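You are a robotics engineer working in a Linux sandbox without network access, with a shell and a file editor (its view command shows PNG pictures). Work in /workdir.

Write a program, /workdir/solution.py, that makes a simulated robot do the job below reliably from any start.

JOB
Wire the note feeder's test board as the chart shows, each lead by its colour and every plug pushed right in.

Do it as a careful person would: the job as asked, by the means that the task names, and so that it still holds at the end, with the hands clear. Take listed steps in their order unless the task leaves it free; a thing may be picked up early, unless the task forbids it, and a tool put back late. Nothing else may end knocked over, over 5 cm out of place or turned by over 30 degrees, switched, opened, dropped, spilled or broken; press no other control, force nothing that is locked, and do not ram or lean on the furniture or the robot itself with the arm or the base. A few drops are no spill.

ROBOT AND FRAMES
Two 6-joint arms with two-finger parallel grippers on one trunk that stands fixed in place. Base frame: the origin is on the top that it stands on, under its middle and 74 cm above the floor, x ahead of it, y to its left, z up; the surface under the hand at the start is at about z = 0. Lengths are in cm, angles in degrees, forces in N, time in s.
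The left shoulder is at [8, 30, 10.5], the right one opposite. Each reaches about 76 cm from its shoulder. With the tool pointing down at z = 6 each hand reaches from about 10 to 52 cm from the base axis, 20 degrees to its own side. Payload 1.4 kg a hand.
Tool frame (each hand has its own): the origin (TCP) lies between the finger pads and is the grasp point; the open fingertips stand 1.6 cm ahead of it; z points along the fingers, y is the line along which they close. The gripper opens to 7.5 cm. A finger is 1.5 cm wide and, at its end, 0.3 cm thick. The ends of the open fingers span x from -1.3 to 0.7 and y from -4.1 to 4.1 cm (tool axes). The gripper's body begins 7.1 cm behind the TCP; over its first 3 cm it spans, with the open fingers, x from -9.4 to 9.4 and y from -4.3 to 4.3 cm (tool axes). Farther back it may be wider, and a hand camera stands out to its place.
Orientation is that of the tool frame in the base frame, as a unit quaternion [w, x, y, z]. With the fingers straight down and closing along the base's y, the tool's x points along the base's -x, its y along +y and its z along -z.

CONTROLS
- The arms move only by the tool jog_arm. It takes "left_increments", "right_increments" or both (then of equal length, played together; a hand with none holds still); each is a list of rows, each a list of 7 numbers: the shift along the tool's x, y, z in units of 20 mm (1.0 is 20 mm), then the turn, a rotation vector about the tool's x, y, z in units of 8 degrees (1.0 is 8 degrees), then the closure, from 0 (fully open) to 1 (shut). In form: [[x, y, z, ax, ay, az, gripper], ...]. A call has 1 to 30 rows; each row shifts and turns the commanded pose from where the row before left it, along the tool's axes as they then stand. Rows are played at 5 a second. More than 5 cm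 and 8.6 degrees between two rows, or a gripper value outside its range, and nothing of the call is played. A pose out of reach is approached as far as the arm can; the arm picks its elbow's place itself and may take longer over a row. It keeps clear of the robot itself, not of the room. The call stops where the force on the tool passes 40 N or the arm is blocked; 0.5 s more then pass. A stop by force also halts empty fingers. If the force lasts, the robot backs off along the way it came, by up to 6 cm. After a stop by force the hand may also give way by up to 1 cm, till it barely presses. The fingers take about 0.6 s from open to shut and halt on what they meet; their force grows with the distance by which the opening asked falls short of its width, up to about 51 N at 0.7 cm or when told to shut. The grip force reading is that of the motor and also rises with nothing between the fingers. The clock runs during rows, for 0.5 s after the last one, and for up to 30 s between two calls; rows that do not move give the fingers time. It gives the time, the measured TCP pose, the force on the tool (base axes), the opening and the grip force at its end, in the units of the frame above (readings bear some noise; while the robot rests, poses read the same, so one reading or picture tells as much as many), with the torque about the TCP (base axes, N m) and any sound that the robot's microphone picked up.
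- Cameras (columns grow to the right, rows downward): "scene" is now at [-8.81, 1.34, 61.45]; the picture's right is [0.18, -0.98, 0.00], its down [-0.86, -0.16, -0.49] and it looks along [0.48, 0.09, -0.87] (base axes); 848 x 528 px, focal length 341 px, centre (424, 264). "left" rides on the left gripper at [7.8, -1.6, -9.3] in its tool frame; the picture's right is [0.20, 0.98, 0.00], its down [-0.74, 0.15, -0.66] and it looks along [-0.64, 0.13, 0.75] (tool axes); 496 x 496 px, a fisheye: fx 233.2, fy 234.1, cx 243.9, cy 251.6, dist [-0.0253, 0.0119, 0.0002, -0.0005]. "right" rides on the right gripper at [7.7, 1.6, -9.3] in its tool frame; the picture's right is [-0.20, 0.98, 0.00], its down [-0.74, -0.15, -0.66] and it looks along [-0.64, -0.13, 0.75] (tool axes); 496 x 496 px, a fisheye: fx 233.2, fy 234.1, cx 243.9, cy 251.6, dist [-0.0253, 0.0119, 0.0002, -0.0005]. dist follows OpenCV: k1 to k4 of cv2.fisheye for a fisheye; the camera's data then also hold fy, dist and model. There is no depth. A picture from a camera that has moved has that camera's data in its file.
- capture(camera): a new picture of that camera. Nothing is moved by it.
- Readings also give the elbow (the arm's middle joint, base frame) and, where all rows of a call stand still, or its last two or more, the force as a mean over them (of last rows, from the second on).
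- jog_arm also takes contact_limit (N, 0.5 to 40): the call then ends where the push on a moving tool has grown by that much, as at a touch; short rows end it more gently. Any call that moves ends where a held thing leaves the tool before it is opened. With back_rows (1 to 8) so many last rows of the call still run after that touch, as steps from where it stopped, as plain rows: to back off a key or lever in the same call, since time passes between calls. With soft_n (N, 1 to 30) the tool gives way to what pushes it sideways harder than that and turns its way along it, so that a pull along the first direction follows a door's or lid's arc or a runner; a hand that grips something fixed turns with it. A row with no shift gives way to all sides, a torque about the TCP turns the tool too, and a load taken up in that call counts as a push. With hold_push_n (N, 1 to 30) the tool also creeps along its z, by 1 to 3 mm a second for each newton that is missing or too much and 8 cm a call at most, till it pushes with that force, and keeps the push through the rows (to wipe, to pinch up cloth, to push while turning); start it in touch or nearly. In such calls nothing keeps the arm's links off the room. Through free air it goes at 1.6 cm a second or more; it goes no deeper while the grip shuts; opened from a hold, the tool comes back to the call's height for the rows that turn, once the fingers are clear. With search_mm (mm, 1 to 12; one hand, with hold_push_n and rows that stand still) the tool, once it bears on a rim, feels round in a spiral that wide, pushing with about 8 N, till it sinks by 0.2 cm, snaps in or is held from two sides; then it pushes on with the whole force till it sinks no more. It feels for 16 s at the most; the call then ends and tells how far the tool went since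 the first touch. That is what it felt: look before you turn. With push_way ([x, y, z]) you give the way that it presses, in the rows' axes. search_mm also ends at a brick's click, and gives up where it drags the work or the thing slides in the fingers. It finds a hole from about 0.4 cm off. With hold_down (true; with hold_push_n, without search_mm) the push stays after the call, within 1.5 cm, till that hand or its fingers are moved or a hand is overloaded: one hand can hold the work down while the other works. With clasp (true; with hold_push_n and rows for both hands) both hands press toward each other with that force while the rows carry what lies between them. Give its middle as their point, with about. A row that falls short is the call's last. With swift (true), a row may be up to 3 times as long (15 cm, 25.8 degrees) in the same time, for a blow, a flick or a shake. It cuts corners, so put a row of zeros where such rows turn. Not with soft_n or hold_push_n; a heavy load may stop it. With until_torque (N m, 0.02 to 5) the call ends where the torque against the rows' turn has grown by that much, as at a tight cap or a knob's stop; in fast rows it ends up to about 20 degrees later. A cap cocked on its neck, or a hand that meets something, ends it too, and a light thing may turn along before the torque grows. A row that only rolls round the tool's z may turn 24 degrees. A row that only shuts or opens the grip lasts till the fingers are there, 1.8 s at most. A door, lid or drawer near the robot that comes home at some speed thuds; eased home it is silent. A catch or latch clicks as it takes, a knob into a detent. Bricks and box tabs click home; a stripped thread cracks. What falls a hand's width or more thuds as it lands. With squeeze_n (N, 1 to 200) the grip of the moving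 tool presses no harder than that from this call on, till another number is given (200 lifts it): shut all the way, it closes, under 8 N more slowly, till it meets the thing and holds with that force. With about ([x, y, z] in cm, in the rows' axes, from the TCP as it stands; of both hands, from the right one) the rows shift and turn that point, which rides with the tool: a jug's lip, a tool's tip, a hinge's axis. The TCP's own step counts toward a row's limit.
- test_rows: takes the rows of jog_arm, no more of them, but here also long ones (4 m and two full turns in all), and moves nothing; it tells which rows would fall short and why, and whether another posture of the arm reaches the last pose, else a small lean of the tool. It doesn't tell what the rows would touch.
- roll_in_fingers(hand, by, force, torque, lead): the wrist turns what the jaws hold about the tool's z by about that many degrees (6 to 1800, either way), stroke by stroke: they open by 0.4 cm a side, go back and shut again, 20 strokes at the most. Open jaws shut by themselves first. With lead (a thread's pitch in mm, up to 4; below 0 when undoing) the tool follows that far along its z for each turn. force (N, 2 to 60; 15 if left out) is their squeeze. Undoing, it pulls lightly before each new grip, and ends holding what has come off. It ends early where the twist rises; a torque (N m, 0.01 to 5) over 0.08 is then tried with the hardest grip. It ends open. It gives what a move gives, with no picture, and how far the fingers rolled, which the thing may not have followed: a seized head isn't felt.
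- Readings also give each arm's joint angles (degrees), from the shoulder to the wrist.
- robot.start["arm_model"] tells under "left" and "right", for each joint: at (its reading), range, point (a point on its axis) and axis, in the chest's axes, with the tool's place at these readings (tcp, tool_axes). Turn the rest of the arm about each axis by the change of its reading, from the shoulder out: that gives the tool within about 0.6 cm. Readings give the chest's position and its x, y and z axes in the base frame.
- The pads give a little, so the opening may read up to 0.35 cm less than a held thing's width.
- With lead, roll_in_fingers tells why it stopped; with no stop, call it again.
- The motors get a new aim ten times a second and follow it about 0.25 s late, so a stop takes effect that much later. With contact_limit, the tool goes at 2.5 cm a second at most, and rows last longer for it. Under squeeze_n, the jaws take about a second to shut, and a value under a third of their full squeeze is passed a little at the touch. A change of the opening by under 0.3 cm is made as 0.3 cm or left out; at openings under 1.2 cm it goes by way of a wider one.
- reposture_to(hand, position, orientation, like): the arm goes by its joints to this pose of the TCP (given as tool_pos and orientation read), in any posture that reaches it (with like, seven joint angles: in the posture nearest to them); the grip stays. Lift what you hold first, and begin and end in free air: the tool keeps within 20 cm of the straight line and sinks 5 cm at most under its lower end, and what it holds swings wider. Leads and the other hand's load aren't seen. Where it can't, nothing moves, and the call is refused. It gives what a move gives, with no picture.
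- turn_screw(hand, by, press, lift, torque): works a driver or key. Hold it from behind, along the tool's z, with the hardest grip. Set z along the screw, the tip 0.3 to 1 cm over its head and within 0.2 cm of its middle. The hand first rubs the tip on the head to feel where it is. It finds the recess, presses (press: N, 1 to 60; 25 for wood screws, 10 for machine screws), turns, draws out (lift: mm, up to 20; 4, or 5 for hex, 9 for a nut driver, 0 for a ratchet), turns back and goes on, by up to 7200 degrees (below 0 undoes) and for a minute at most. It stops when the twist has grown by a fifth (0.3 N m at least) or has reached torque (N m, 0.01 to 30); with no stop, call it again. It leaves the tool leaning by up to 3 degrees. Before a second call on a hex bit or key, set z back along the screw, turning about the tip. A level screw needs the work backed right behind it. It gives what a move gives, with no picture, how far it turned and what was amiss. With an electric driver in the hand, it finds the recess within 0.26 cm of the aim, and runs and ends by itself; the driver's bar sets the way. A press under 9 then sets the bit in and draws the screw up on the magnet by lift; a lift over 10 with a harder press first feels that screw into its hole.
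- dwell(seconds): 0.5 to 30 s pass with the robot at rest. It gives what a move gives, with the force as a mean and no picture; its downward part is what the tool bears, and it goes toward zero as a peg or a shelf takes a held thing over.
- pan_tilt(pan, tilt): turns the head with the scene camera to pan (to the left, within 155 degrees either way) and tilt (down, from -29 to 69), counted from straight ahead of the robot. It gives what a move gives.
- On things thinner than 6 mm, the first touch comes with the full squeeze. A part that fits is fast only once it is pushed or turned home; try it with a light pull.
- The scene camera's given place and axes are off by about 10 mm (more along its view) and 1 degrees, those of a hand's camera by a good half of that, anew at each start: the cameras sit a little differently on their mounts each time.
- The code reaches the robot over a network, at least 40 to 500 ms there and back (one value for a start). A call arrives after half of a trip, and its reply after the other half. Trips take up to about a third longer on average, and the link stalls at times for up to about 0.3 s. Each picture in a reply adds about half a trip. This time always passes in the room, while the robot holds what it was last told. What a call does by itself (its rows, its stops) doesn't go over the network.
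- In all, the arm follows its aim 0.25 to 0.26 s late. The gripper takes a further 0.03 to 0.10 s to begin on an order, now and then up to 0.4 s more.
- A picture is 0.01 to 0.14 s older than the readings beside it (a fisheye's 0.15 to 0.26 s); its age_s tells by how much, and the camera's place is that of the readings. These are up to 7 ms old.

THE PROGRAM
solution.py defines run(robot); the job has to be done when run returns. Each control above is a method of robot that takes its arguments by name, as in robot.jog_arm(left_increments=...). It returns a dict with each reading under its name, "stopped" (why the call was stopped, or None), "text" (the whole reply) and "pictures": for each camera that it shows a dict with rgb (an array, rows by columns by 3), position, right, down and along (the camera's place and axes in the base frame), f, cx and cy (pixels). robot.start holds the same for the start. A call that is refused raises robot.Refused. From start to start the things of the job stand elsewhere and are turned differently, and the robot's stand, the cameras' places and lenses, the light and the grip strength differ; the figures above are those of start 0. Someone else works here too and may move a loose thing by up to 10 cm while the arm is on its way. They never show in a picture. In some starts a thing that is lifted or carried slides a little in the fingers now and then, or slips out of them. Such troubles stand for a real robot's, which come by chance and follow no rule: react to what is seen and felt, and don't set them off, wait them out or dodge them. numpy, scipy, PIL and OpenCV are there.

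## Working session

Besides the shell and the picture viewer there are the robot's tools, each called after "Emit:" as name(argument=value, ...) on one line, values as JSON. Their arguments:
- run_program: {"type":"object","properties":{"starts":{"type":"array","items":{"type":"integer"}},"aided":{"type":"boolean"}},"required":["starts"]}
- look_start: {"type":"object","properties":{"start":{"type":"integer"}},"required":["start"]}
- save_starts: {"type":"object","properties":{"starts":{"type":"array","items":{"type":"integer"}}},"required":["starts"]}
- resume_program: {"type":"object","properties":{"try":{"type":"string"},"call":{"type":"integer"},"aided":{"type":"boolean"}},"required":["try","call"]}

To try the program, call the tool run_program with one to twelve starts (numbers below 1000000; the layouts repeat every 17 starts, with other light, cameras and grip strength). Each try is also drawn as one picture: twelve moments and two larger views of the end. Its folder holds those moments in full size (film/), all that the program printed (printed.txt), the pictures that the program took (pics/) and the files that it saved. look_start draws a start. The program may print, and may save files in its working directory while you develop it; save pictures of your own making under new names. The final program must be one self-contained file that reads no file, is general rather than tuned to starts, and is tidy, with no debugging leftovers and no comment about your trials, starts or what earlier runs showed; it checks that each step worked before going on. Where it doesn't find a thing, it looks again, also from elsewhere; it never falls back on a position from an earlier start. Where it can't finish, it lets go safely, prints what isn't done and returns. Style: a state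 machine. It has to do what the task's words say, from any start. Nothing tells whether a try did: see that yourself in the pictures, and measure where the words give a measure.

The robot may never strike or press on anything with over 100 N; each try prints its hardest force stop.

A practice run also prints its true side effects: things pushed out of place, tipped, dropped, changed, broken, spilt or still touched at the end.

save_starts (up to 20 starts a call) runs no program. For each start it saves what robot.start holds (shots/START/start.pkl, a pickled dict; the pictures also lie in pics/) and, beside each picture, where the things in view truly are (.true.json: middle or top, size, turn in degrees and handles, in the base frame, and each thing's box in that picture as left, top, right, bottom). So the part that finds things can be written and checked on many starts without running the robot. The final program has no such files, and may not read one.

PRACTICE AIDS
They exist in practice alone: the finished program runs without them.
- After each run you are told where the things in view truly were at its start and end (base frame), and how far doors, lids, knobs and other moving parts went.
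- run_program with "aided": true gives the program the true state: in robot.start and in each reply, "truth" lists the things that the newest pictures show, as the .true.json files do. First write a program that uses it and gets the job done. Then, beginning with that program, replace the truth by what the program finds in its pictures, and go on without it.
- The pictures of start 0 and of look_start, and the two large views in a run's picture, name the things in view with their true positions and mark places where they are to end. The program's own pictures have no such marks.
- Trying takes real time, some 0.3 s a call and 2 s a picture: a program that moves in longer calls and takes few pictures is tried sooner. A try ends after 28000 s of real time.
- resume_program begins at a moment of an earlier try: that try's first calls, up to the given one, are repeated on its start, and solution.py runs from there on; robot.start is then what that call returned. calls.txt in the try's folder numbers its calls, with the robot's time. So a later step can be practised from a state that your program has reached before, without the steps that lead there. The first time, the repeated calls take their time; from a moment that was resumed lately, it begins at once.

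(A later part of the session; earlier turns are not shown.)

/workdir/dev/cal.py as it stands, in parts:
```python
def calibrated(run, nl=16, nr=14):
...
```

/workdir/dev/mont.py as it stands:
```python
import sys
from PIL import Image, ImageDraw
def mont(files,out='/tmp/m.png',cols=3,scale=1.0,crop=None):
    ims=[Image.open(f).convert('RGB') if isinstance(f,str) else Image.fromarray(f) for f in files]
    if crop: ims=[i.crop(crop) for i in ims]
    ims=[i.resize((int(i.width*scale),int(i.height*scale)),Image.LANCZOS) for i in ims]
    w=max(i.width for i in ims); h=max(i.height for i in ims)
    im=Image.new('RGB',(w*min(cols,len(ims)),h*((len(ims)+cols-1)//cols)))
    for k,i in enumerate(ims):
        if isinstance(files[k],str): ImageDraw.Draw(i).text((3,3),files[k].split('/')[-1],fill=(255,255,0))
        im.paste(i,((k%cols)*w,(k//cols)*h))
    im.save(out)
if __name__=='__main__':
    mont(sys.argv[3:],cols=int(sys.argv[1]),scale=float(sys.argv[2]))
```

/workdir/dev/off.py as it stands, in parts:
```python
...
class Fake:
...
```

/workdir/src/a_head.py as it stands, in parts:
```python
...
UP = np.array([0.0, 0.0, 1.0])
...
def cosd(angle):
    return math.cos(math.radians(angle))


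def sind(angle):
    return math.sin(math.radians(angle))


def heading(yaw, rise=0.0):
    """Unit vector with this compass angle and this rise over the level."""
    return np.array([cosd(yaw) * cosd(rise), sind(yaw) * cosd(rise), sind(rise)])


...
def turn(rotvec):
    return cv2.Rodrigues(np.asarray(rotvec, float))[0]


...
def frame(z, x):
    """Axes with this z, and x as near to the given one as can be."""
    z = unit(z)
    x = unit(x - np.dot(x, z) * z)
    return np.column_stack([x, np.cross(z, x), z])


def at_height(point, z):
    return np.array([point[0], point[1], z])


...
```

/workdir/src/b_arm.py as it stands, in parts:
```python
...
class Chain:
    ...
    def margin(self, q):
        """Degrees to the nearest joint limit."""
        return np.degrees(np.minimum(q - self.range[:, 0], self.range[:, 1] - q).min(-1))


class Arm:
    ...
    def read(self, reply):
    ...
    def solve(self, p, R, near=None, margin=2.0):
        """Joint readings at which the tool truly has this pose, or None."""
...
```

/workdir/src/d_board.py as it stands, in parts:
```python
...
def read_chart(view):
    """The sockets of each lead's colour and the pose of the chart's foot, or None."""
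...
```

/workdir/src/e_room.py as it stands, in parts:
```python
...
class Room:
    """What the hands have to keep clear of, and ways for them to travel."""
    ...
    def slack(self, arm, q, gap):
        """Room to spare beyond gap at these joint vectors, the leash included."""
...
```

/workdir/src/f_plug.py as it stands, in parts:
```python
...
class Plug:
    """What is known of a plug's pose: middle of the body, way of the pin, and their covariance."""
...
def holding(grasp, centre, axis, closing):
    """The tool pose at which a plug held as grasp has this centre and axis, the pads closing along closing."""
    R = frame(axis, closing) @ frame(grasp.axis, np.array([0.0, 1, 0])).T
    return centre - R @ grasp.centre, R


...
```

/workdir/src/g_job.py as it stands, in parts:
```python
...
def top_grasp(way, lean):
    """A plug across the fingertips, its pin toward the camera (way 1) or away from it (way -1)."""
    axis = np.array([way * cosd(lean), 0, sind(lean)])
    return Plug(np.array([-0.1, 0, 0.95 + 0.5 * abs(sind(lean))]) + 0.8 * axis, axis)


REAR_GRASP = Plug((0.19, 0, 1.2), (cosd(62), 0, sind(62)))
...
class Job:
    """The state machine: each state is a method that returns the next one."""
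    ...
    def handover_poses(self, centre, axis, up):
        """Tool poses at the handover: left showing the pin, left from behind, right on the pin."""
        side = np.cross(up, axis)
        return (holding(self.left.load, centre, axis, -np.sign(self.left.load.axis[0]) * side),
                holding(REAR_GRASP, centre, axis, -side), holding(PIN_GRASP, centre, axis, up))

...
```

```bash
cd /workdir; cat src/g_job.py; cat dev/harness.py dev/build.sh
```

```text
# ----------------------------------------------------------------------------------- the job

def top_grasp(way, lean):
    """A plug across the fingertips, its pin toward the camera (way 1) or away from it (way -1)."""
    axis = np.array([way * cosd(lean), 0, sind(lean)])
    return Plug(np.array([-0.1, 0, 0.95 + 0.5 * abs(sind(lean))]) + 0.8 * axis, axis)


REAR_GRASP = Plug((0.19, 0, 1.2), (cosd(62), 0, sind(62)))
PIN_GRASP = Plug((1.26, 0, 3.08), (-sind(30), 0, -cosd(30)))
BODY_WIDTHS = (0.85, 1.3)
PIN_WIDTHS = (0.12, 0.6)
PIN_LENGTH = PLUG_TIP - PLUG_FACE

# Places to search for plugs, in the board's frame.
SEARCH_PLACES = [(30, 3), (-30, 8), (42, 8), (0, 0), (28, -10), (-26, -6), (13, 0), (-13, 0),
                 (28, 17), (-40, 14), (46, -6), (0, 14), (0, -14)]


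class Job:
    """The state machine: each state is a method that returns the next one."""

    def __init__(self, robot):
        self.robot = robot
        self.left, self.right = Arm(robot, "left"), Arm(robot, "right")
        self.room = None
        self.wiring = {}                          # colour: its two sockets
        self.lying = {}                           # colour: its loose plugs as last seen
        self.todo = []                            # colours, one entry for each plug still to go in
        self.colour = self.socket = None          # the plug in work and where it is to go
        self.plug = None                          # its pose in the world while it lies or is clamped
        self.trailing = None                      # where the lead's other plug lies, if that is loose too
        self.station = None                       # centre, axis and upward side of the plug at the handover

    def run(self):
        state, setbacks = self.survey, 0
        while state:
            note("STATE", state.__name__, self.colour, self.socket, "call", self.robot.n, "t", self.robot.clock)  #D
            checkpoint(self, state)  #D
            try:
                state = state()
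            except Setback as trouble:
                print(f"{state.__name__}: {trouble}")
                note("SETBACK", trouble)  #D
                setbacks += 1
                state = self.recover if setbacks < MOST_SETBACKS else None

    # ---- getting to know the place

    def parked(self, arm):
        q = arm.chain.home + (0, -0.3, 0.15, 0, 0, 0)
        q[0] = math.radians(55 if arm is self.left else -10) * arm.chain.axes[0, 2]
        return q

    def park(self, arm):
        if np.abs(arm.q - self.parked(arm)).max() > 0.1:
            self.room.travel(arm, self.parked(arm), speed=20.0, rest=0)

    def other(self, arm):
        return self.right if arm is self.left else self.left

    def survey(self):
        """Read the chart and find the board with the head's camera."""
        for arm in (self.left, self.right):
            arm.opening = 4.0
            arm.go(self.parked(arm))
        for pan, tilt in ((25, 50), (15, 55), (35, 45), (0, 50), (25, 62), (-25, 50)):
            self.robot.pan_tilt(pan=pan, tilt=tilt)
            view = View(self.robot.capture(camera="scene")["pictures"]["scene"])
            chart = read_chart(view)
            board, score = locate_board(view, np.array([32.0, 15, 0]), 45, range(-180, 0, 3))
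            if chart and score > 0.45:
                self.wiring, foot = chart
                self.room = Room(board, foot, (self.left, self.right))
                return self.calibrate
        raise Setback("the chart and the board are not both in view")

    def calibrate(self):
        """Look at the sockets from many postures with each hand, and fit the arms' errors to them."""
        room = self.room
        for arm, u, count in ((self.left, 0, 14), (self.right, 6, 12)):
            self.park(self.other(arm))
            postures, _ = room.viewpoints(arm, room.board.point(u, 0, BLOCK_TOP), 17, 33)
            if len(postures) < count:
                raise Setback(f"the {arm.name} hand has no view of the board")
            chosen = [postures[0]]
            while len(chosen) < count:
                apart = np.linalg.norm((postures[:, None] - chosen) * (2, 1, 1, 1, 1.5, 0.7), axis=2).min(1)
                chosen.append(postures[apart.argmax()])
            views = []
            while chosen:
                room.travel(arm, chosen.pop(np.abs(chosen - arm.q).max(1).argmin()), rest=3)
                views.append(arm.look())
            seen_before = room.board.centre
            room.board = fit_arm(arm, views, room.board, arm is self.left)
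            room.chart.centre += room.board.centre - seen_before
        return self.plan

    def look_over(self, place):
        """Look down on this place with a hand that can; notes the loose plugs and gives their colours."""
        for arm in (self.left, self.right):
            postures, sights = self.room.viewpoints(arm, place, 19, 29)
            if len(postures) and sights[:, 2].min() < -0.9:
                break
        else:
            return []
        self.park(self.other(arm))
        self.room.travel(arm, postures[(np.abs(postures - arm.q).max(1) / 15 + sights[:, 2]).argmin()], rest=3)
        view, colours = arm.look(), []
        for colour in set(self.todo or self.wiring):
            plugs = [plug.loosen(1.0, 0, unit(plug.centre - view.p)) for plug in spot_plugs(view, colour, self.room)]
            if plugs:
                self.lying[colour] = plugs[:2]
                colours.append(colour)
        note("  look_over", arm.name, place, {c: [(p.centre.round(1), round(float(p.quality), 2)) for p in self.lying[c]] for c in colours})  #D
        return colours

    def search(self, colour, first=()):
        for place in [*first, *(self.room.board.point(u, v) for u, v in SEARCH_PLACES)]:
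            if colour in self.look_over(place):
                return
        raise Setback(f"no loose {colour} plug is to be seen")

    def plan(self):
        """Order the work: leads on the right first, from the board outward; wide loops are closed late."""
        for u, v in SEARCH_PLACES:
            if len(self.lying) < len(self.wiring):
                self.look_over(self.room.board.point(u, v))
        if len(self.lying) < len(self.wiring):
            raise Setback("not every lead is to be seen")
        place = {colour: self.room.board.local(plugs[0].centre)[0] for colour, plugs in self.lying.items()}
        order = sorted(place, key=lambda colour: (place[colour] < 0, abs(place[colour])))
        looped = [colour for colour in order if math.dist(*(SOCKETS[name] for name in self.wiring[colour])) < 10]
        self.todo = [colour for colour in order for _ in range(1 if colour in looped else 2)] + looped
        note("  plan", self.todo)  #D
        return self.find

    # ---- picking a plug up

    def mate(self):
        """The socket in which the other plug of the lead in work is seated, if it is."""
        return next((name for name in self.wiring[self.colour] if name in self.room.seated), None)

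    def find(self):
        """Look for the next plug."""
        if not self.todo:
            return self.inspect
        self.colour, board = self.todo[0], self.room.board
        mate = self.mate()
        self.room.leash = mate and (at_height(board.socket(mate), SEATED_TOP + 1), CORD_LENGTH - 6.5)
        last = self.lying[self.colour]
        self.search(self.colour, [at_height(np.mean([plug.centre for plug in last], 0), 0)])
        return self.pick

    def grasps(self, arm, plug, view=None):
        """The ways in which this hand can take the plug from above, as (cost, way, lean)."""
        side = unit(np.cross(UP, plug.axis))
        pitch = math.degrees(math.asin(plug.axis[2]))
        for way, lean in itertools.product((1, -1), (0, 12, -12, 24)):
            p, R = holding(top_grasp(way, lean - pitch), plug.centre, plug.axis, -way * side)
            postures = [arm.solve(p - back * R[:, 2], R, margin=3) for back in (-0.4, 4.5)]
            if all(q is not None for q in postures):
                points = arm.outline(postures[0], 2.6)
                room = self.room.clearance(points[points[:, 2] > plug.centre[2] + 0.8]).min()
                if room > 0.2:
                    yield abs(lean) / 12 + 3 * max(0.0, 1.0 - room), way, lean - pitch

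    def pick(self):
        """Take the plug across its body; the right hand only fetches what the left cannot reach."""
        plugs = self.lying[self.colour][:1 if self.mate() else 2]
        neighbours = [plug.centre for colour in set(self.todo) - {self.colour} for plug in self.lying[colour]]
        options = [(cost + 10 * (arm is self.right) + sum(max(0.0, 3 - math.dist(plug.centre, c)) for c in neighbours),
                    arm, plug, way, lean)
                   for arm in (self.left, self.right) for plug in plugs for cost, way, lean in self.grasps(arm, plug)]
        if not options:
            raise Setback(f"neither hand can get at the {self.colour} plug")
        _, arm, plug, way, lean = min(options, key=lambda option: option[0])
        note("  pick", arm.name, plug.centre, plug.axis, way, lean)  #D
        rest = [other.centre for other in plugs if other is not plug]
        self.trailing = None if self.mate() else (rest[0] if rest else plug.at(-8))
        grasp = top_grasp(way, lean)

        def pose(back):
            p, R = holding(grasp, plug.centre, plug.axis, -way * unit(np.cross(UP, plug.axis)))
            return p - back * R[:, 2], R

        self.park(self.other(arm))
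        arm.opening = 2.6
        self.room.travel(arm, arm.solve(*pose(4.5)), rest=3)
        for back in (1.8, 0.9):
            plug = observe(arm.look(), self.colour, plug.loosen(0.25, 3))
            if plug is None:
                raise Setback(f"the {self.colour} plug is not where it was seen")
            self.keep_above_ground(plug)
            note("    belief", plug.centre, plug.axis, "truth", true_plug(self, plug))  #D
            arm.settle(*pose(back), within=0.2)
        arm.slide(*pose(-0.3))
        note("    down", arm.pose()[0] - pose(0)[0], arm.force)  #D
        arm.grip(0.0)
        if not BODY_WIDTHS[0] < arm.width < BODY_WIDTHS[1]:
            raise Setback(f"the fingers closed to {arm.width:.1f} cm, not on a plug's body")
        arm.load = plug.into(*arm.pose()).loosen(0.15, 6).loosen(0.5, 10, np.array([0.0, 1, 0]))
        arm.load.between_pads(np.zeros(3), np.eye(3), (-1, 1))
        arm.back(4.0)
        self.check_load(arm)
        return self.present if arm is self.left else self.fetch

    def keep_above_ground(self, plug):
        """A plug that is seen about as low as it can lie does lie there."""
        ground = PLUG_RADIUS + (BOARD_TOP if self.room.board.beyond(plug.centre) < 0 else 0.0)
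        if plug.centre[2] < ground + 0.3:
            plug.learn(0.0, UP, ground * UP, 0.1)

    def check_load(self, arm):
        """See that the plug is still in the fingers, and how it sits; gives the picture."""
        arm.follow([arm.aim], rest=1)
        if not BODY_WIDTHS[0] < arm.width < BODY_WIDTHS[1]:
            raise Setback(f"the {self.colour} plug is no longer in the {arm.name} hand")
        view = arm.look()
        for shift, swing in ((0.1, 3), (0.5, 20)):
            belief = arm.load.copy().loosen(shift, swing).between_pads(np.zeros(3), np.eye(3), (-1, 1), 0.06)
            seen = observe(view, self.colour, belief.out_of(*arm.pose()))
            if seen:
                arm.load = seen.into(*arm.pose())
                note("    load", arm.load.centre, yaw_of(arm.load.axis[[0, 2]]), arm.load.axis[1], "width", arm.width)  #D
                return view
        raise Setback(f"the {self.colour} plug is not seen in the {arm.name} hand")

    def fetch(self):
        """With the right hand, bring the plug to where the left one reaches it."""
        arm = self.right
        p, R = arm.pose()
        toward = unit(at_height(self.room.board.point(26, 0), p[2]) - p)
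        for distance in np.arange(math.dist(self.room.board.point(26, 0)[:2], p[:2]), 3, -2.0):
            q = arm.solve(at_height(p + distance * toward, 2.2), R, arm.q)
            if q is not None:
                self.room.travel(arm, arm.need(p + distance * toward, R), speed=8.0)
                arm.go(q, speed=6.0)
                self.lying[self.colour] = [arm.load.out_of(*arm.pose())]
                self.let_go(arm)
                return self.find
        raise Setback("the right hand cannot bring the plug nearer")

    def let_go(self, arm, opening=2.6):
        arm.grip(opening)
        arm.load = None
        arm.back(4.0)

    # ---- carrying

    def aloft(self, place):
        """A posture with the left hand at this place, as near to upright as it can be there."""
        arm = self.left
        outward = unit(at_height(place, 0) - arm.base)
        for lean in range(0, 120, 10):
            q = arm.solve(place, frame(sind(lean) * outward - cosd(lean) * UP, -cosd(lean) * outward - sind(lean) * UP), margin=5)
            if q is not None:
                return q
        raise Setback("the left arm cannot lift the lead")

    def bring_trailing_end(self, side):
        """Lift the whole lead and lay its loose end down on this side of the board, unless it lies there."""
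        board, arm = self.room.board, self.left
        if self.trailing is None or side * board.local(self.trailing)[0] > BOARD_HALF[0]:
            return
        others = [plug.at(s) for colour in set(self.todo) - {self.colour} for plug in self.lying[colour] for s in (0, -6, -12)]
        spots = [board.point(side * 25, v) for v in range(-8, 9, 2)]
        spot = max(spots, key=lambda s: min([10.0] + [math.dist(s, c) for c in others]) - 0.3 * abs(math.dist(s, arm.base) - 33))
        note("  swing", self.trailing, spot)  #D
        inward = -side * board.axes[:, 0]
        self.room.travel(arm, self.aloft(at_height(self.trailing, 25)))
        arm.go(self.aloft(at_height(spot, 47)), [self.aloft(at_height(self.trailing, 47))], rest=8)
        arm.go(self.aloft(at_height(spot + 9 * inward, 21)), [self.aloft(at_height(spot + inward, 33))], speed=8.0)
        self.trailing = spot

    # ---- taking the plug again from behind

    def handover_poses(self, centre, axis, up):
        """Tool poses at the handover: left showing the pin, left from behind, right on the pin."""
        side = np.cross(up, axis)
        return (holding(self.left.load, centre, axis, -np.sign(self.left.load.axis[0]) * side),
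                holding(REAR_GRASP, centre, axis, -side), holding(PIN_GRASP, centre, axis, up))

    def present(self):
        """Hold the pin out to the right hand."""
        room, left, right = self.room, self.left, self.right
        self.bring_trailing_end(1)
        wish = room.board.point(26, 0, 14)
        if room.leash:
            wish = at_height(room.leash[0] + 14 * unit(wish - room.leash[0]), 17)
        for offset in sorted(room.random.normal(0, 1, (500, 5)), key=np.linalg.norm):
            centre = wish + offset[:3] * (5, 5, 3)
            axis = heading(yaw_of(centre - left.base) - 80 + 15 * offset[3])
            up = turn(axis * math.radians(35 + 10 * offset[4])) @ UP
            if self.handover_fits(centre, axis, up):
                self.station = centre, axis, up
                note("  station", centre, yaw_of(axis), up, offset)  #D
                room.travel(left, left.solve(*self.handover_poses(*self.station)[0]), speed=10.0, rest=3)
                return self.clamp
        raise Setback("there is no place for a handover")

    def handover_fits(self, *station):
        for arm, (p, R), back in zip((self.left, self.left, self.right), self.handover_poses(*station), (5, 5, 8)):
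            near, far = (arm.solve(p - distance * R[:, 2], R, margin=margin) for distance, margin in ((0, 10), (back, 4)))
            if near is None or far is None or self.room.slack(arm, near, 2.0) < 0:
                return False
        return True

    def clamp(self):
        """Take the pin with the right hand."""
        left, right = self.left, self.right
        self.check_load(left)
        closing = np.cross(left.pose()[1][:, 1], left.load.out_of(*left.pose()).axis)
        closing *= np.sign(closing @ self.station[2])
        plug = left.load.out_of(*left.pose()).loosen(0.3, 2)
        note("    left belief", plug.centre, plug.axis, "truth", true_plug(self, plug))  #D

        def pose(back):
            p, R = holding(PIN_GRASP, plug.centre, plug.axis, closing)
            return p - back * R[:, 2], R

        right.opening = 2.2
        self.room.travel(right, right.solve(*pose(8)) , beside=left, speed=18.0, rest=0)
        for back in (4.0, 1.8):
            right.settle(*pose(back), within=0.3)
            view = right.look()
            plug = observe(view, self.colour, plug.loosen(0.08, 1), view.clear() * (1 - view.hidden(left.solids(), 2))) or plug
            note("    right belief", plug.centre, plug.axis)  #D
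        right.opening = 1.6
        right.settle(*pose(0))
        right.look(); left.look()  #D
        right.grip(0.0)
        note("    clamped", right.width, right.force, left.force)  #D
        if not PIN_WIDTHS[0] < right.width < PIN_WIDTHS[1]:
            raise Setback(f"the right hand closed to {right.width:.1f} cm, not on the pin")
        self.plug = left.load.out_of(*left.pose()).loosen(0.2, 4).learn(1.0, right.pose()[1][:, 1], left.load.out_of(*left.pose()).centre, 0.3)
        return self.regrasp

    def regrasp(self):
        """Let go with the left hand and take the body again from behind."""
        left, right, plug = self.left, self.right, self.plug
        up = right.pose()[1][:, 1]
        left.grip(2.8)
        left.load = None
        left.back(5.0)

        def pose(grasp, back):
            p, R = holding(grasp, plug.centre, plug.axis, -np.cross(up, plug.axis))
            return p - back * R[:, 2], R

        for grasp, back in ((top_grasp(1, 20), 4.5), (REAR_GRASP, 4.0), (REAR_GRASP, 1.5)):
            if back > 3:
                self.room.travel(left, left.solve(*pose(grasp, back), margin=0.5), beside=right, rest=3)
            else:
                left.settle(*pose(grasp, back), within=0.2)
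            view = left.look()
            plug = observe(view, self.colour, plug.loosen(0.1, 2), view.clear() * (1 - view.hidden(right.solids(), 3)))
            if plug is None:
                raise Setback(f"the {self.colour} plug is not seen in the right hand")
            note("    belief", plug.centre, plug.axis, "truth", true_plug(self, plug), "pads", plug.axis @ up)  #D
        left.settle(*pose(REAR_GRASP, 0))
        left.look()  #D
        left.grip(0.0)
        if not BODY_WIDTHS[0] < left.width < BODY_WIDTHS[1]:
            raise Setback(f"the left hand closed to {left.width:.1f} cm, not on the plug's body")
        left.load = plug.into(*left.pose()).loosen(0.1, 2).loosen(0.3, 5, np.array([0.0, 1, 0]))
        right.look()  #D
        self.let_go(right, 2.2)
        self.room.travel(right, self.parked(right), beside=left, speed=20.0, rest=0)
        self.check_load(left)
        return self.approach

    # ---- plugging in

    def upright(self, tip, closing):
        """The left hand's pose with the held pin pointing down at this point."""
        return holding(self.left.load, tip + PLUG_TIP * UP, -UP, closing)

    def approach(self):
        """Bring the pin over its socket, from a side that leaves the camera a view of it."""
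        room, left, board = self.room, self.left, self.room.board
        free = [name for name in self.wiring[self.colour] if name not in room.seated]
        self.socket = max(free, key=lambda name: (SOCKETS[name][0], -SOCKETS[name][1]))
        hole = board.socket(self.socket)
        self.bring_trailing_end(np.sign(SOCKETS[self.socket][0]))
        cord = unit(at_height((room.leash[0] if room.leash else self.trailing) - hole, 0))
        options = []
        for yaw in range(0, 360, 10):
            camera_side = heading(yaw)
            closing = np.cross(camera_side, UP)
            deep, high = (left.solve(*self.upright(hole + z * UP, closing), margin=m) for z, m in ((-PIN_LENGTH, 12), (4, 3)))
            if deep is None or high is None:
                continue
            gap = room.clearance(left.outline(deep, 2.4)[:-1]).min()
            sight = np.linspace(hole, left.camera_pose(deep)[0] + PIN_LENGTH * UP, 20)[3:]
            if gap > 0.4:
                score = min(gap, 1.0) + min(room.clearance(sight).min(), 1.0) * 3 - 0.5 * camera_side @ cord
                options.append((score + min(left.chain.margin(deep), 30) / 40, closing, high))
        if not options:
            raise Setback(f"the hand cannot get at socket {self.socket}")
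        _, self.closing, high = max(options, key=lambda option: option[0])
        note("  approach", yaw_of(np.cross(UP, self.closing)) - board.yaw, np.degrees(high))  #D
        room.travel(left, high, speed=10.0, rest=3)
        return self.insert

    def insert(self):
        """Touch the block beside the socket, see from there where the hole is, and set the pin into it."""
        left, board = self.left, self.room.board
        view = self.check_load(left)
        ring = find_ring(view, board.socket(self.socket), 1.2)
        if ring is None:
            raise Setback(f"socket {self.socket} is not seen where it was")
        hole = view.hit(ring, BLOCK_TOP)
        note("    hole", hole - board.socket(self.socket))  #D
        aim = hole + 0.9 * unit(at_height(hole - view.p, 0))
        for attempt in range(8):
            left.settle(*self.upright(aim + (0.7 if attempt == 0 else 0.3) * UP, self.closing), within=0.06 if attempt else 0.3)
            note("    over", left.place(left.load.tip) - aim, "truth", true_tip(self))  #D
            self.press(aim, 0.5 if attempt == 0 else 0.3, 2 if attempt == 0 else 4)
            if attempt:
                self.press(aim, 0.5, 8)
            depth = BLOCK_TOP - left.place(left.load.tip)[2]
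            view = left.look()
            note("    peck", attempt, "depth", depth, left.place(left.load.tip) - aim, left.force, "truth", true_tip(self))  #D
            if attempt and depth > 0.3:
                return self.seat
            seen = observe(view, self.colour, left.load.copy().loosen(0.1, 2).out_of(*left.pose()))
            if seen is None:
                raise Setback("the plug is not seen over its socket")
            tip = view.hit(view.project(seen.tip), BLOCK_TOP)
            seen.centre += tip - seen.tip
            left.load = seen.into(*left.pose())
            ring = find_ring(view, hole, 0.4)
            aim = hole = hole if ring is None else view.hit(ring, BLOCK_TOP)
            note("    seen offset", board.local(tip) - board.local(hole), ring is not None, left.load.centre)  #D
            left.slide(*self.upright(tip + 0.4 * UP, self.closing), rest=0)
        raise Setback(f"the pin does not enter socket {self.socket}")

    def press(self, hole, depth, force):
        """Ask for the pin so deep under this point, and for so much force straight down on top of that."""
        left = self.left
        q = left.need(*self.upright(hole - depth * UP, self.closing))
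        give = left.chain.levers(q, left.load.tip, -force * UP) / 100 / JOINT_STIFFNESS
        return left.follow([left.lead(q, left.need(*self.upright(hole, self.closing))) + give], speed=3.0, rest=1)

    def seat(self):
        """Push the plug home, a little harder each time that it stops."""
        left = self.left
        hole = at_height(left.place(left.load.tip), BLOCK_TOP)
        for force in range(8, 30, 3):
            depth = BLOCK_TOP - left.place(left.load.tip)[2]
            ok = self.press(hole, min(depth + 0.3, PIN_LENGTH + 0.1), force)
            p, R = left.pose()
            note("    push", force, ok, left.place(left.load.tip) - hole, R @ left.load.axis, left.force)  #D
        left.look(); note("    truth", true_tip(self))  #D
        left.follow([left.reading], speed=3.0, rest=2)
        note("    eased", left.place(left.load.tip) - hole, left.force)  #D
        self.let_go(left, 2.4)
        left.look(); note("    released", true_tip(self))  #D
        self.room.seated[self.socket] = self.colour
        self.todo.pop(0)
        if self.trailing is not None:
            self.lying[self.colour] = [Plug(self.trailing, UP)]
        return self.find

    def inspect(self):
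        self.park(self.left)

    def recover(self):
        return None


MOST_SETBACKS = 30


def run(robot):
    Job(robot).run()


# ---- development harness
import pickle, time as _time, base64, zlib, traceback
class Logged:
    def __init__(s, robot):
        s._r = robot; s.start = robot.start; s.Refused = robot.Refused; s.log = []; s.n = 0; s.clock = 0; s.truth = []; s.keep('start', {}, robot.start)
    def keep(s, name, kw, r):
        s.last = r; s.clock = r.get('time', s.clock)
        for p in r.get('pictures', {}).values(): p['tag'] = s.n
        if r.get('pictures'): s.truth = r.get('truth', [])
        r = dict(r); r.pop('text', None)
        if r.get('stopped'): note('!! stopped', r['stopped'])
        if any('reach' in k for k in r): note('!! reach', [k for k in r if 'reach' in k])
        if 'pictures' in r: r['pictures'] = {c: {k: v for k, v in p.items() if k != 'rgb'} for c, p in r['pictures'].items()}
        s.log.append((name, kw, r))
    def __getattr__(s, name):
        if name.startswith('__'): raise AttributeError(name)
        def call(**kw):
            r = getattr(s._r, name)(**kw); s.n += 1; s.keep(name, kw, r)
            return r
        return call
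    def save(s): pickle.dump(s.log, open('log.pkl', 'wb')); pickle.dump(_fits, open('fits.pkl', 'wb')); pickle.dump(_states, open('states.pkl', 'wb'))
def truth(r, name): return [t for t in r.get('truth', []) if name in t['name']]
_notes = open('notes.txt', 'w'); _fits = []; _states = {}; _tb = {}
def note(*a):
    with np.printoptions(suppress=True, precision=2, linewidth=200): print(*[round(float(x), 2) if isinstance(x, (float, np.floating)) else x for x in a], file=_notes, flush=True)
def keep_fit(view, belief, seen, visible, colour):
    _fits.append((view.tag, colour, view.p, view.R, belief.centre, belief.axis, belief.doubt.copy(), seen.centre, seen.axis, zlib.compress(np.packbits(visible > 0.5).tobytes())))
def _true_board(job):
    for t in job.robot.truth:
        if 'board' in t['name']: _tb['b'] = Board(*t['centre'][:2], t['yaw'])
    if 'b' not in _tb:
        for t in truth(job.robot.start, 'board'): _tb['b'] = Board(*t['centre'][:2], t['yaw'])
    return _tb.get('b')
def true_plug(job, plug):
    """belief minus truth, in the board's axes"""
    T = [np.array(t['centre']) for t in job.robot.truth if t['name'] == job.colour + ' plug']; B = _true_board(job)
    if not T or B is None: return None
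    return min((job.room.board.local(plug.at(0.15)) - B.local(t) for t in T), key=np.linalg.norm)
def true_tip(job):
    T = [t for t in job.robot.truth if t['name'] == job.colour + ' plug']; B = _true_board(job)
    if not T or B is None: return None
    t = min(T, key=lambda t: math.dist(t['centre'], B.socket(job.socket)))
    return B.local(np.array(t['centre'])) - (*SOCKETS[job.socket], 7.2), t.get('tilt')
def _plain(x):
    if isinstance(x, Logged): return ('$robot',)
    if isinstance(x, (Arm, Chain, Board, Room, Plug, Job)): return ('$' + type(x).__name__, {k: _plain(v) for k, v in vars(x).items()})
    if isinstance(x, dict): return {k: _plain(v) for k, v in x.items()}
    if isinstance(x, (list, tuple)): return type(x)(_plain(v) for v in x)
    return x
def _alive(x, robot):
    if isinstance(x, tuple) and x and isinstance(x[0], str) and x[0].startswith('$'):
        if x[0] == '$robot': return robot
        o = object.__new__(globals()[x[0][1:]]); vars(o).update({k: _alive(v, robot) for k, v in x[1].items()}); return o
    if isinstance(x, dict): return {k: _alive(v, robot) for k, v in x.items()}
    if isinstance(x, (list, tuple)): return type(x)(_alive(v, robot) for v in x)
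    return x
class _Enough(Exception): pass
LIMIT = 99; RESUME = None
def checkpoint(job, state):
    _states[job.robot.n] = pickle.dumps((state.__name__, _plain(job)))
    if job.room and len(job.room.seated) >= LIMIT: raise _Enough
def run(robot):
    r = Logged(robot)
    try:
        if RESUME:
            name, plain = pickle.loads(zlib.decompress(base64.b64decode(RESUME))); job = _alive(plain, r); job.survey = getattr(job, name)
            for k, v in DEFAULTS.items(): vars(job).setdefault(k, v)
        else: job = Job(r)
        job.run()
    except _Enough: pass
    except Exception: note(traceback.format_exc()); raise
    finally: r.save()
DEFAULTS = {}
#!/bin/bash
# build.sh clean : the program alone;  build.sh [python lines...] : with the development harness
cd /workdir
if [ "$1" = clean ]; then cat src/[a-z]_*.py | grep -v '#D$' > solution.py; else cat src/[a-z]_*.py dev/harness.py > solution.py; for l in "$@"; do echo "$l" >> solution.py; done; fi
python3 -c "import ast;ast.parse(open('/workdir/solution.py').read())"
```

```bash
cd /workdir; cat dev/t12.py dev/off.py dev/cal.py dev/show.py; ls runs
```

```text
exec(open('/workdir/dev/off.py').read()); exec(open('/workdir/dev/cal.py').read())
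import time
for s in (0,2,8):
    A,V,log,B=calibrated(f'019_start{s}'); J=Job(Fake(log[0][2])); J.left,J.right=A['left'],A['right']; J.room=room=Room(B,read_chart(V[0])[1],A.values()); J.wiring=read_chart(V[0])[0]
    room.travel=lambda arm,q,**k:print('   travel',np.degrees(q).round())
    J.colour='red'
    for leash in (None,'BUTTON IN','MOTOR -','SWITCH IN','BATTERY +'):
      for way in (-1,1):
        J.left.load=top_grasp(way,0); room.seated={leash:'red'} if leash else {}
        if leash in('SWITCH IN','BATTERY +'): room.seated.update({n:'x' for n in SOCKETS if abs(SOCKETS[n][0])==7})
        room.leash=leash and (at_height(B.socket(leash), SEATED_TOP + 1), CORD_LENGTH - 6.5)
        t=time.time()
        try: J.present(); print(s,leash,way,B.local(J.station[0]),round(yaw_of(J.station[1])),J.station[2],round(time.time()-t,1),np.degrees(J.right.solve(*J.handover_poses(*J.station)[2])).round())
        except Setback as e: print(s,leash,way,e,time.time()-t)
"""offline helpers: load sources and logs"""
import glob, pickle, os, sys, json
from PIL import Image, ImageDraw
for _f in sorted(glob.glob('/workdir/src/[a-z]_*.py')): exec(compile(open(_f).read(), _f, 'exec'))
from mont import mont
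def note(*a): pass
def keep_fit(*a): pass
np.set_printoptions(suppress=True, linewidth=170, precision=2)
def truth(r, name): return [t for t in r.get('truth', []) if name in t['name']]
def loadlog(run):
    d = glob.glob(f'/workdir/runs/{run}')[0]
    log = pickle.load(open(d + '/log.pkl', 'rb'))
    files = {c: sorted(glob.glob(f'{d}/pics/*_{c}.png'), key=lambda f: int(os.path.basename(f).split('_')[0])) for c in ('left', 'right', 'scene')}
    for c in files:
        P = [r['pictures'][c] for n, kw, r in log if c in r.get('pictures', {})]
        assert len(P) <= len(files[c]), (c, len(P), len(files[c]))
        for p, f in zip(P, files[c][len(files[c]) - len(P):]):
            if 'rgb' not in p: p['rgb'] = cv2.imread(f)[..., ::-1].copy()
    return log
class Fake:
    def __init__(s, start): s.start = start
def replay(run):
    log = loadlog(run); rob = Fake(log[0][2]); A = {h: Arm(rob, h) for h in ('left', 'right')}; V = []
    for i, (n, kw, r) in enumerate(log):
        if 'left_tool_pos' in r:
            for a in A.values(): a.read(r)
        if n == 'capture':
            c = kw['camera']; v = View(r['pictures'][c], A.get(c)); v.cam = c; v.truth = r.get('truth', []); v.call = i; v.raw = r['pictures'][c]; V.append(v)
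    return A, V, log
def show(a, g=0.8): return ((np.asarray(a) / 255.) ** g * 255).astype(np.uint8)
def draw(v, plugs, size=110, zoom=4, g=0.7, centre=None, img=None):
    c = v.project(plugs[0].centre if centre is None else centre).round().astype(int); h = size // 2
    src = show(v.rgb, g) if img is None else np.repeat(np.uint8(img * 255)[..., None], 3, 2)
    pad = cv2.copyMakeBorder(src, 300, 300, 300, 300, cv2.BORDER_CONSTANT); c = np.clip(c, -200, 700)
    im = cv2.resize(pad[c[1] + 300 - h:c[1] + 300 + h, c[0] + 300 - h:c[0] + 300 + h], None, fx=zoom, fy=zoom, interpolation=cv2.INTER_CUBIC)
    for P, col in zip(plugs, [(0, 255, 0), (255, 0, 255), (0, 255, 255), (255, 255, 255)] * 3):
        sight = unit(P.centre - v.p); ac = unit(np.cross(P.axis, sight)); al = np.cross(sight, ac); rim = np.cross(P.axis, ac); rim *= np.sign(rim @ al)
        pts = [P.centre + s * P.axis + a * ac + r * rim for s, a, r, _, _ in SILHOUETTE] + [P.tip]
        for x in (v.project(np.array(pts)) - c + h + 0.5) * zoom - 0.5: cv2.circle(im, tuple(x.round().astype(int)), 1, col, -1)
    return np.ascontiguousarray(np.rot90(im, 2))
def calibrated(run, nl=16, nr=14):
    import hashlib
    A,V,log=replay(run); f='/tmp/cal_'+run+'.pkl'
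    if os.path.exists(f): E,b=pickle.load(open(f,'rb')); B=Board(*b)
    else:
        B,sc=locate_board(V[0],np.array([32,15,0.]),45,range(-180,0,4)); E={}
        for h,n in (('left',nl),('right',nr)):
            arm=A[h]; W=[v for v in V if v.cam==h][:n]; tips=find_fingertips(W)
            S=[(v,find_rings(v,locate_board(v,B.centre,6,B.yaw+np.arange(-8,9,2))[0],1.5)) for v in W]
            for it in range(3):
                B,m=calibrate(arm,[x for x in S if len(x[1])>=(4 if it==0 else 1)],tips,B,h=='left')
                for v in W: v.cache.pop('clear',None); v.update()
                S=[(v,find_rings(v,B,0.5)) for v in W]
            E[h]=arm.errors.copy(); print(run,h,np.sqrt((m**2).mean()).round(2),arm.errors[:6])
        pickle.dump((E,(B.centre[0],B.centre[1],B.yaw)),open(f,'wb'))
    for h in A: A[h].errors=E[h]
    for v in V:
        if v.arm: v.update(); v.cache.pop('clear',None)
    return A,V,log,B
import sys,glob,os
from mont import mont
import numpy as np
from PIL import Image, ImageDraw
def L(f,g=0.7,crop=None):
    a=np.array(Image.open(f).convert('RGB'))/255.
    if 'scene' not in f: a=np.rot90(a,2)
    im=Image.fromarray((a**g*255).astype(np.uint8))
    if crop: im=im.crop(crop)
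    ImageDraw.Draw(im).text((3,3),os.path.basename(f)[:-4],fill=(255,255,0))
    return np.array(im)
if __name__=='__main__':
    import argparse
    ap=argparse.ArgumentParser(); ap.add_argument('run'); ap.add_argument('cam'); ap.add_argument('-c',type=int,default=4); ap.add_argument('-s',type=float,default=0.8)
    ap.add_argument('-r',default='1:'); ap.add_argument('-k',default=None); ap.add_argument('-o',default='/tmp/m.png'); ap.add_argument('-n',default=None); ap.add_argument('-g',type=float,default=0.7)
    a=ap.parse_args()
    d=glob.glob(f'/workdir/runs/{a.run}*')[0]
    fs=sorted([f for c in a.cam.split(',') for f in glob.glob(f'{d}/pics/*_{c}.png')],key=lambda f:int(os.path.basename(f).split('_')[0]))
    if a.n: fs=[f for f in fs if int(os.path.basename(f).split('_')[0]) in eval(a.n)]
    else: fs=eval(f'fs[{a.r}]')
    mont([L(f,a.g,eval(a.k) if a.k else None) for f in fs],cols=a.c,scale=a.s,out=a.o); print(len(fs))
002_start2
003_start2
004_start2
005_start2
006_start2
007_start2
008_start2
009_start2
010_start2
011_start2
012_start2
013_start2
014_start2
015_start2
016_start2
017_start2
018_start12
018_start2
018_start5
018_start8
019_start0
019_start12
019_start2
019_start5
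019_start7
019_start8
```

View /workdir/start0/pics/000_scene.png

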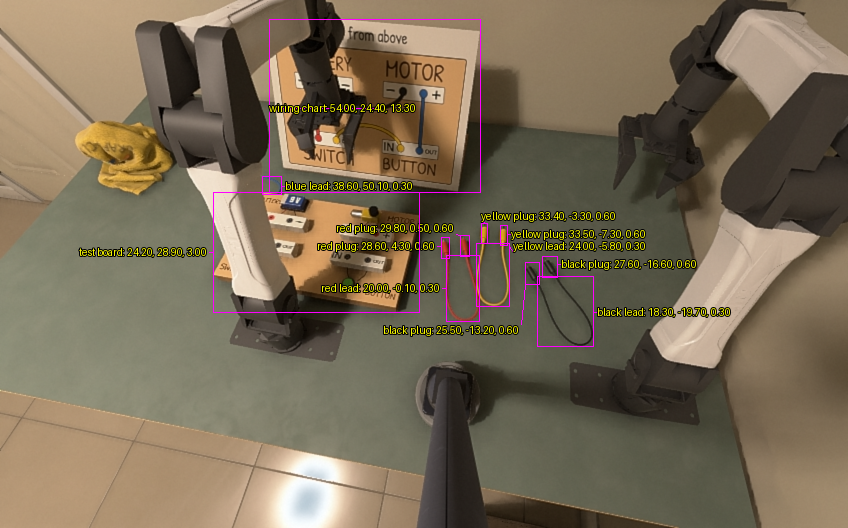

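```bash
cd /workdir/dev; cat > t13.py <<'EOF'
exec(open('/workdir/dev/off.py').read()); exec(open('/workdir/dev/cal.py').read())
import time, collections
s=2
A,V,log,B=calibrated(f'019_start{s}'); J=Job(Fake(log[0][2])); J.left,J.right=A['left'],A['right']; J.room=room=Room(B,read_chart(V[0])[1],A.values()); J.wiring=read_chart(V[0])[0]
print(B.centre,B.yaw, J.left.base, J.right.base, np.degrees(J.left.chain.range))
def why(*station):
    out=[]
    for arm, (p, R), back in zip((J.left, J.left, J.right), J.handover_poses(*station), (5, 5, 8)):
        near, far = (arm.solve(p - distance * R[:, 2], R, margin=-90) for distance in (0,back))
        out.append((None if near is None else np.degrees(near).round().astype(int).tolist(), None if near is None else round(float(arm.chain.margin(near))), None if far is None else round(float(arm.chain.margin(far))), None if near is None else round(float(room.slack(arm,near,2.0)),1)))
    return out
for way in (-1,1):
  J.left.load=top_grasp(way,0)
  for c,yaw,t in [((33,5,15),-120,30),((38,8,15),-110,30),((38,22,20),-90,45),((33,20,20),-100,45)]:
    axis=heading(yaw); up=turn(axis*math.radians(t))@UP
    print(way,c,yaw,t,up)
    for o in why(np.array(c,float),axis,up): print('    ',o)
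EOF
python3 t13.py
```

```text
[30.14 32.54  0.  ] -96.74635743535309 [ 5.98 30.01  0.  ] [  5.98 -29.99   0.  ] [[-148.  173.]
 [ -88.  118.]
 [   2.  175.]
 [ -88.   88.]
 [   2.  178.]
 [-118.  118.]]
-1 (33, 5, 15) -120 30 [-0.43  0.25  0.87]
     ([53, -3, 106, 47, 100, -68], 41, 30, 7.5)
     ([14, 22, 102, 58, 22, 55], 20, 8, 1.5)
     (None, None, None, None)
-1 (38, 8, 15) -110 30 [-0.47  0.17  0.87]
     ([44, 2, 101, 47, 101, -67], 41, 30, 5.7)
     ([7, 23, 101, 51, 22, 63], 20, 15, 0.6)
     ([43, 27, 146, -97, 91, 64], -9, -29, 3.7)
-1 (38, 22, 20) -90 45 [-0.71 -0.    0.71]
     ([30, -20, 117, 41, 110, -66], 47, 36, 8.6)
     ([-19, 8, 110, 56, 18, 49], 16, 4, 5.5)
     ([48, 38, 109, -80, 73, 57], 8, -7, 2.0)
-1 (33, 20, 20) -100 45 [-0.7   0.12  0.71]
     ([38, -30, 123, 45, 108, -68], 43, 31, 7.0)
     ([-17, 9, 109, 78, 19, 25], 10, -12, 5.5)
     ([56, 29, 127, -86, 90, 50], 2, -14, 2.4)
1 (33, 5, 15) -120 30 [-0.43  0.25  0.87]
     ([36, -8, 111, 45, 92, 97], 21, 20, 7.3)
     ([14, 22, 102, 58, 22, 55], 20, 8, 1.5)
     (None, None, None, None)
1 (38, 8, 15) -110 30 [-0.47  0.17  0.87]
     ([29, -3, 107, 45, 93, 99], 19, 18, 5.7)
     ([7, 23, 101, 51, 22, 63], 20, 15, 0.6)
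     ([43, 27, 146, -97, 91, 64], -9, -29, 3.7)
1 (38, 22, 20) -90 45 [-0.71 -0.    0.71]
     ([8, -27, 122, 39, 95, 98], 20, 19, 8.6)
     ([-19, 8, 110, 56, 18, 49], 16, 4, 5.5)
     ([48, 38, 109, -80, 73, 57], 8, -7, 2.0)
1 (33, 20, 20) -100 45 [-0.7   0.12  0.71]
     ([10, -36, 126, 44, 89, 92], 26, 26, 6.8)
     ([-17, 9, 109, 78, 19, 25], 10, -12, 5.5)
     ([56, 29, 127, -86, 90, 50], 2, -14, 2.4)
```

```bash
cd /workdir/dev; cat > t14.py <<'EOF'
exec(open('/workdir/dev/off.py').read()); exec(open('/workdir/dev/cal.py').read())
import time, collections
s=2
A,V,log,B=calibrated(f'019_start{s}'); J=Job(Fake(log[0][2])); J.left,J.right=A['left'],A['right']; J.room=room=Room(B,read_chart(V[0])[1],A.values()); J.wiring=read_chart(V[0])[0]
def pin_grasp(phi):
    ax=np.array([-sind(phi),0,-cosd(phi)]); return Plug(np.array([-0.06,0,0.8])-2.65*ax,ax)
def score(c,x,sign,way,full=False):
    yaw,pitch,t,phi,z=x
    centre=at_height(c,z); axis=heading(yaw,pitch); up=turn(axis*math.radians(t))@frame(axis,UP)[:,0]; side=np.cross(up,axis)
    poses=(holding(top_grasp(way,0),centre,axis,-way*side),holding(REAR_GRASP,centre,axis,-side),holding(pin_grasp(phi),centre,axis,sign*up))
    m=[];out=[]
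    for arm,(p,R),back in zip((J.left,J.left,J.right),poses,(5,4,6)):
        near,far=(arm.solve(p-d*R[:,2],R,margin=-90) for d in (0,back))
        if near is None or far is None: return -100
        sl=room.slack(arm,near,2.0)
        m+=[arm.chain.margin(near),arm.chain.margin(far)+6,10+10*sl]; out.append((np.degrees(near).round().astype(int).tolist(),round(float(sl),1)))
    return (min(m),out) if full else min(m)
rng=np.random.default_rng(0)
for c in [(33,5,0),(38,8,0),(28,5,0),(38,22,0),(33,18,0)]:
  for sign in (1,-1):
    X=rng.uniform((-150,-25,-50,-40,11),(-60,25,50,40,24),(250,5)); S=np.array([score(c,x,sign,-1) for x in X]); x=X[S.argmax()]; b=S.max()
    for i in range(150):
        y=np.clip(x+rng.normal(0,1,5)*(6,5,6,6,1.2),(-150,-25,-50,-40,11),(-60,25,50,40,24)); v=score(c,y,sign,-1)
        if v>b: x,b=y,v
    print(c,sign,x.round(),score(c,x,sign,-1,True))
EOF
time python3 t14.py
```

```text
(33, 5, 0) 1 [-111.  -15.   50.  -20.   23.] (np.float64(31.705271706793837), [([64, -6, 104, 45, 129, -65], 5.2), ([15, 1, 103, 46, 35, 66], 11.1), ([29, -3, 132, -37, 38, 38], 11.5)])
(33, 5, 0) -1 [-102.    8.   15.  -21.   17.] (np.float64(12.067338354998192), [([48, 11, 81, 70, 91, -52], 9.2), ([13, 7, 122, 28, 19, 99], 2.0), ([54, -1, 157, -63, 88, -106], 8.9)])
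(38, 8, 0) 1 [-98.  -7.  48.  -4.  22.] (np.float64(29.785222870005022), [([53, 0, 97, 47, 125, -57], 10.8), ([8, 0, 112, 27, 32, 82], 9.0), ([27, 16, 120, -54, 34, 50], 10.4)])
(38, 8, 0) -1 [-99.   5.  17. -26.  17.] (np.float64(11.330623129793635), [([41, 14, 79, 69, 94, -57], 7.9), ([7, 15, 111, 39, 21, 88], 1.9), ([51, 18, 146, -76, 87, -106], 6.9)])
(28, 5, 0) 1 [-105.   -3.   45.  -14.   19.] (np.float64(28.232702751697612), [([70, -7, 109, 50, 126, -43], 1.9), ([17, -13, 136, 14, 30, 90], 4.5), ([32, -7, 139, -31, 39, 38], 9.0)])
(28, 5, 0) -1 [-111.   14.   15.    0.   21.] (np.float64(8.65903592379581), [([51, 1, 84, 74, 85, -55], 11.5), ([15, 4, 120, 46, 11, 84], 4.4), ([56, -26, 148, -16, 78, -108], 6.8)])
(38, 22, 0) 1 [-88. -15.  50. -13.  17.] (np.float64(29.481170354028986), [([38, -17, 126, 32, 127, -69], 6.0), ([-17, 2, 113, 48, 31, 50], 5.5), ([40, 46, 86, -52, 32, 48], 2.2)])
(38, 22, 0) -1 [-87.  -4.  16.   8.  14.] (np.float64(15.166301141869653), [([25, 4, 98, 65, 99, -62], 4.2), ([-18, 16, 109, 64, 30, 62], 1.0), ([45, 43, 107, -63, 35, -103], 0.6)])
(33, 18, 0) 1 [-90. -12.  47. -11.  17.] (np.float64(28.28322543916224), [([51, -17, 122, 46, 130, -53], 6.0), ([-12, -10, 127, 43, 30, 59], 4.8), ([41, 32, 109, -59, 35, 49], 4.6)])
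(33, 18, 0) -1 [-89.   2.  11. -17.  14.] (np.float64(13.696551345178964), [([32, -1, 100, 69, 93, -56], 4.4), ([-13, 9, 123, 61, 24, 65], 0.6), ([57, 28, 133, -72, 74, -100], 2.1)])
real	0m30.964s
user	0m31.034s
sys	0m0.124s
```

```bash
cd /workdir/dev; sed -i 's/^rng=np.random.default_rng(0)/rng=np.random.default_rng(0)\nif __name__!="__main__": raise SystemExit/' t14.py; python3 - <<'EOF'
src=open('/workdir/dev/t14.py').read().split('rng=np.random')[0]
exec(src)
rng=np.random.default_rng(0)
for c in [(33,5,0),(28,5,0),(38,22,0),(30,18,0),(25,12,0)]:
  for phi in (0,10,20,30):
    lo,hi=(-150,-25,-50,phi,11),(-60,25,60,phi,24)
    X=rng.uniform(lo,hi,(200,5)); S=np.array([score(c,x,1,-1) for x in X]); x=X[S.argmax()]; b=S.max()
    for i in range(150):
        y=np.clip(x+rng.normal(0,1,5)*(6,5,6,6,1.2),lo,hi); v=score(c,y,1,-1)
        if v>b: x,b=y,v
    r=score(c,x,1,-1,True); print(c,x.round(),round(r[0]),r[1])
EOF
```

```text
(33, 5, 0) [-101.   -5.   54.    0.   21.] 29 [([65, -5, 108, 40, 132, -52], 5.4), ([15, -9, 127, 10, 33, 88], 7.6), ([29, 2, 140, -59, 41, 43], 8.7)]
(33, 5, 0) [-104.   -1.   55.   10.   24.] 26 [([64, -9, 107, 39, 129, -54], 5.3), ([14, -8, 125, 9, 28, 90], 9.5), ([32, -4, 143, -61, 53, 44], 10.5)]
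(33, 5, 0) [-102.    6.   16.   20.   15.] 17 [([49, 10, 87, 65, 94, -51], 8.5), ([13, 8, 125, 24, 22, 98], 1.0), ([35, 6, 153, -68, 68, 74], 6.6)]
(33, 5, 0) [-105.    7.   37.   30.   24.] 18 [([55, -2, 88, 60, 107, -51], 9.4), ([13, -3, 121, 17, 20, 99], 8.2), ([41, -11, 150, -59, 82, 57], 10.4)]
(28, 5, 0) [-106.   -1.   46.    0.   23.] 25 [([70, -9, 101, 55, 125, -45], 1.8), ([16, -15, 129, 21, 27, 90], 8.6), ([36, -16, 145, -40, 54, 46], 9.0)]
(28, 5, 0) [-107.    3.   44.   10.   24.] 22 [([68, -9, 98, 57, 120, -45], 2.8), ([16, -15, 130, 17, 24, 95], 8.9), ([40, -21, 148, -41, 65, 49], 7.4)]
(28, 5, 0) [-104.   11.    7.   20.   14.] 14 [([51, 6, 91, 69, 84, -51], 8.3), ([15, 6, 133, 27, 16, 99], 0.5), ([45, -11, 159, -49, 81, 79], 5.1)]
(28, 5, 0) [-110.    9.   35.   30.   23.] 14 [([61, -10, 96, 59, 105, -49], 5.7), ([15, -8, 129, 20, 16, 95], 6.6), ([55, -21, 157, -54, 101, 54], 4.9)]
(38, 22, 0) [-78. -10.  54.   0.  24.] 28 [([39, -14, 109, 47, 133, -57], 10.4), ([-18, -10, 116, 40, 30, 69], 10.8), ([39, 44, 79, -54, 31, 56], 5.9)]
(38, 22, 0) [-73.  -3.  42.  10.  20.] 26 [([34, -8, 105, 54, 122, -46], 8.6), ([-19, -11, 130, 24, 28, 85], 5.7), ([39, 48, 82, -58, 33, 66], 4.3)]
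(38, 22, 0) [-71.   3.  39.  20.  19.] 22 [([32, -9, 105, 53, 117, -44], 8.1), ([-19, -12, 136, 12, 24, 95], 4.3), ([40, 45, 89, -59, 40, 66], 3.9)]
(38, 22, 0) [-72.   4.  26.  30.  17.] 21 [([26, -2, 99, 61, 104, -46], 6.7), ([-19, -5, 133, 23, 23, 94], 2.3), ([42, 42, 99, -63, 53, 74], 2.7)]
(30, 18, 0) [-81.  -1.  52.   0.  20.] 20 [([58, -20, 119, 55, 135, -32], 4.3), ([-16, -29, 145, 23, 23, 80], 3.1), ([43, 23, 109, -44, 35, 41], 6.3)]
(30, 18, 0) [-79.   1.  48.  10.  18.] 21 [([56, -19, 120, 55, 132, -30], 3.8), ([-16, -29, 149, 17, 23, 85], 2.8), ([43, 27, 117, -65, 41, 52], 5.3)]
(30, 18, 0) [-74.   6.  30.  20.  17.] 19 [([45, -14, 111, 62, 112, -30], 4.6), ([-16, -27, 153, 17, 22, 99], 2.3), ([44, 27, 119, -62, 47, 65], 4.3)]
(30, 18, 0) [-81.   7.  15.  30.  15.] 16 [([36, -10, 107, 67, 95, -44], 5.4), ([-16, -6, 139, 47, 19, 75], 1.2), ([50, 23, 131, -65, 72, 75], 3.3)]
(25, 12, 0) [-95.  -1.  34.   0.  15.] 21 [([67, -15, 117, 59, 119, -32], 3.5), ([0, -23, 148, 29, 25, 82], 1.8), ([45, 11, 143, -65, 51, 57], 5.4)]
(25, 12, 0) [-93.   4.  38.  10.  16.] 20 [([68, -18, 118, 58, 121, -28], 3.3), ([-1, -29, 154, 16, 22, 91], 2.0), ([47, 7, 146, -65, 59, 54], 5.9)]
(25, 12, 0) [-90.   6.  32.  20.  17.] 19 [([63, -17, 112, 62, 114, -28], 4.3), ([-1, -30, 154, 18, 21, 98], 1.9), ([50, 5, 148, -68, 69, 61], 4.7)]
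(25, 12, 0) [-92.   8.  35.  30.  20.] 16 [([64, -19, 108, 65, 116, -29], 4.6), ([-1, -32, 150, 19, 18, 99], 2.4), ([56, -1, 150, -68, 83, 57], 4.3)]
```

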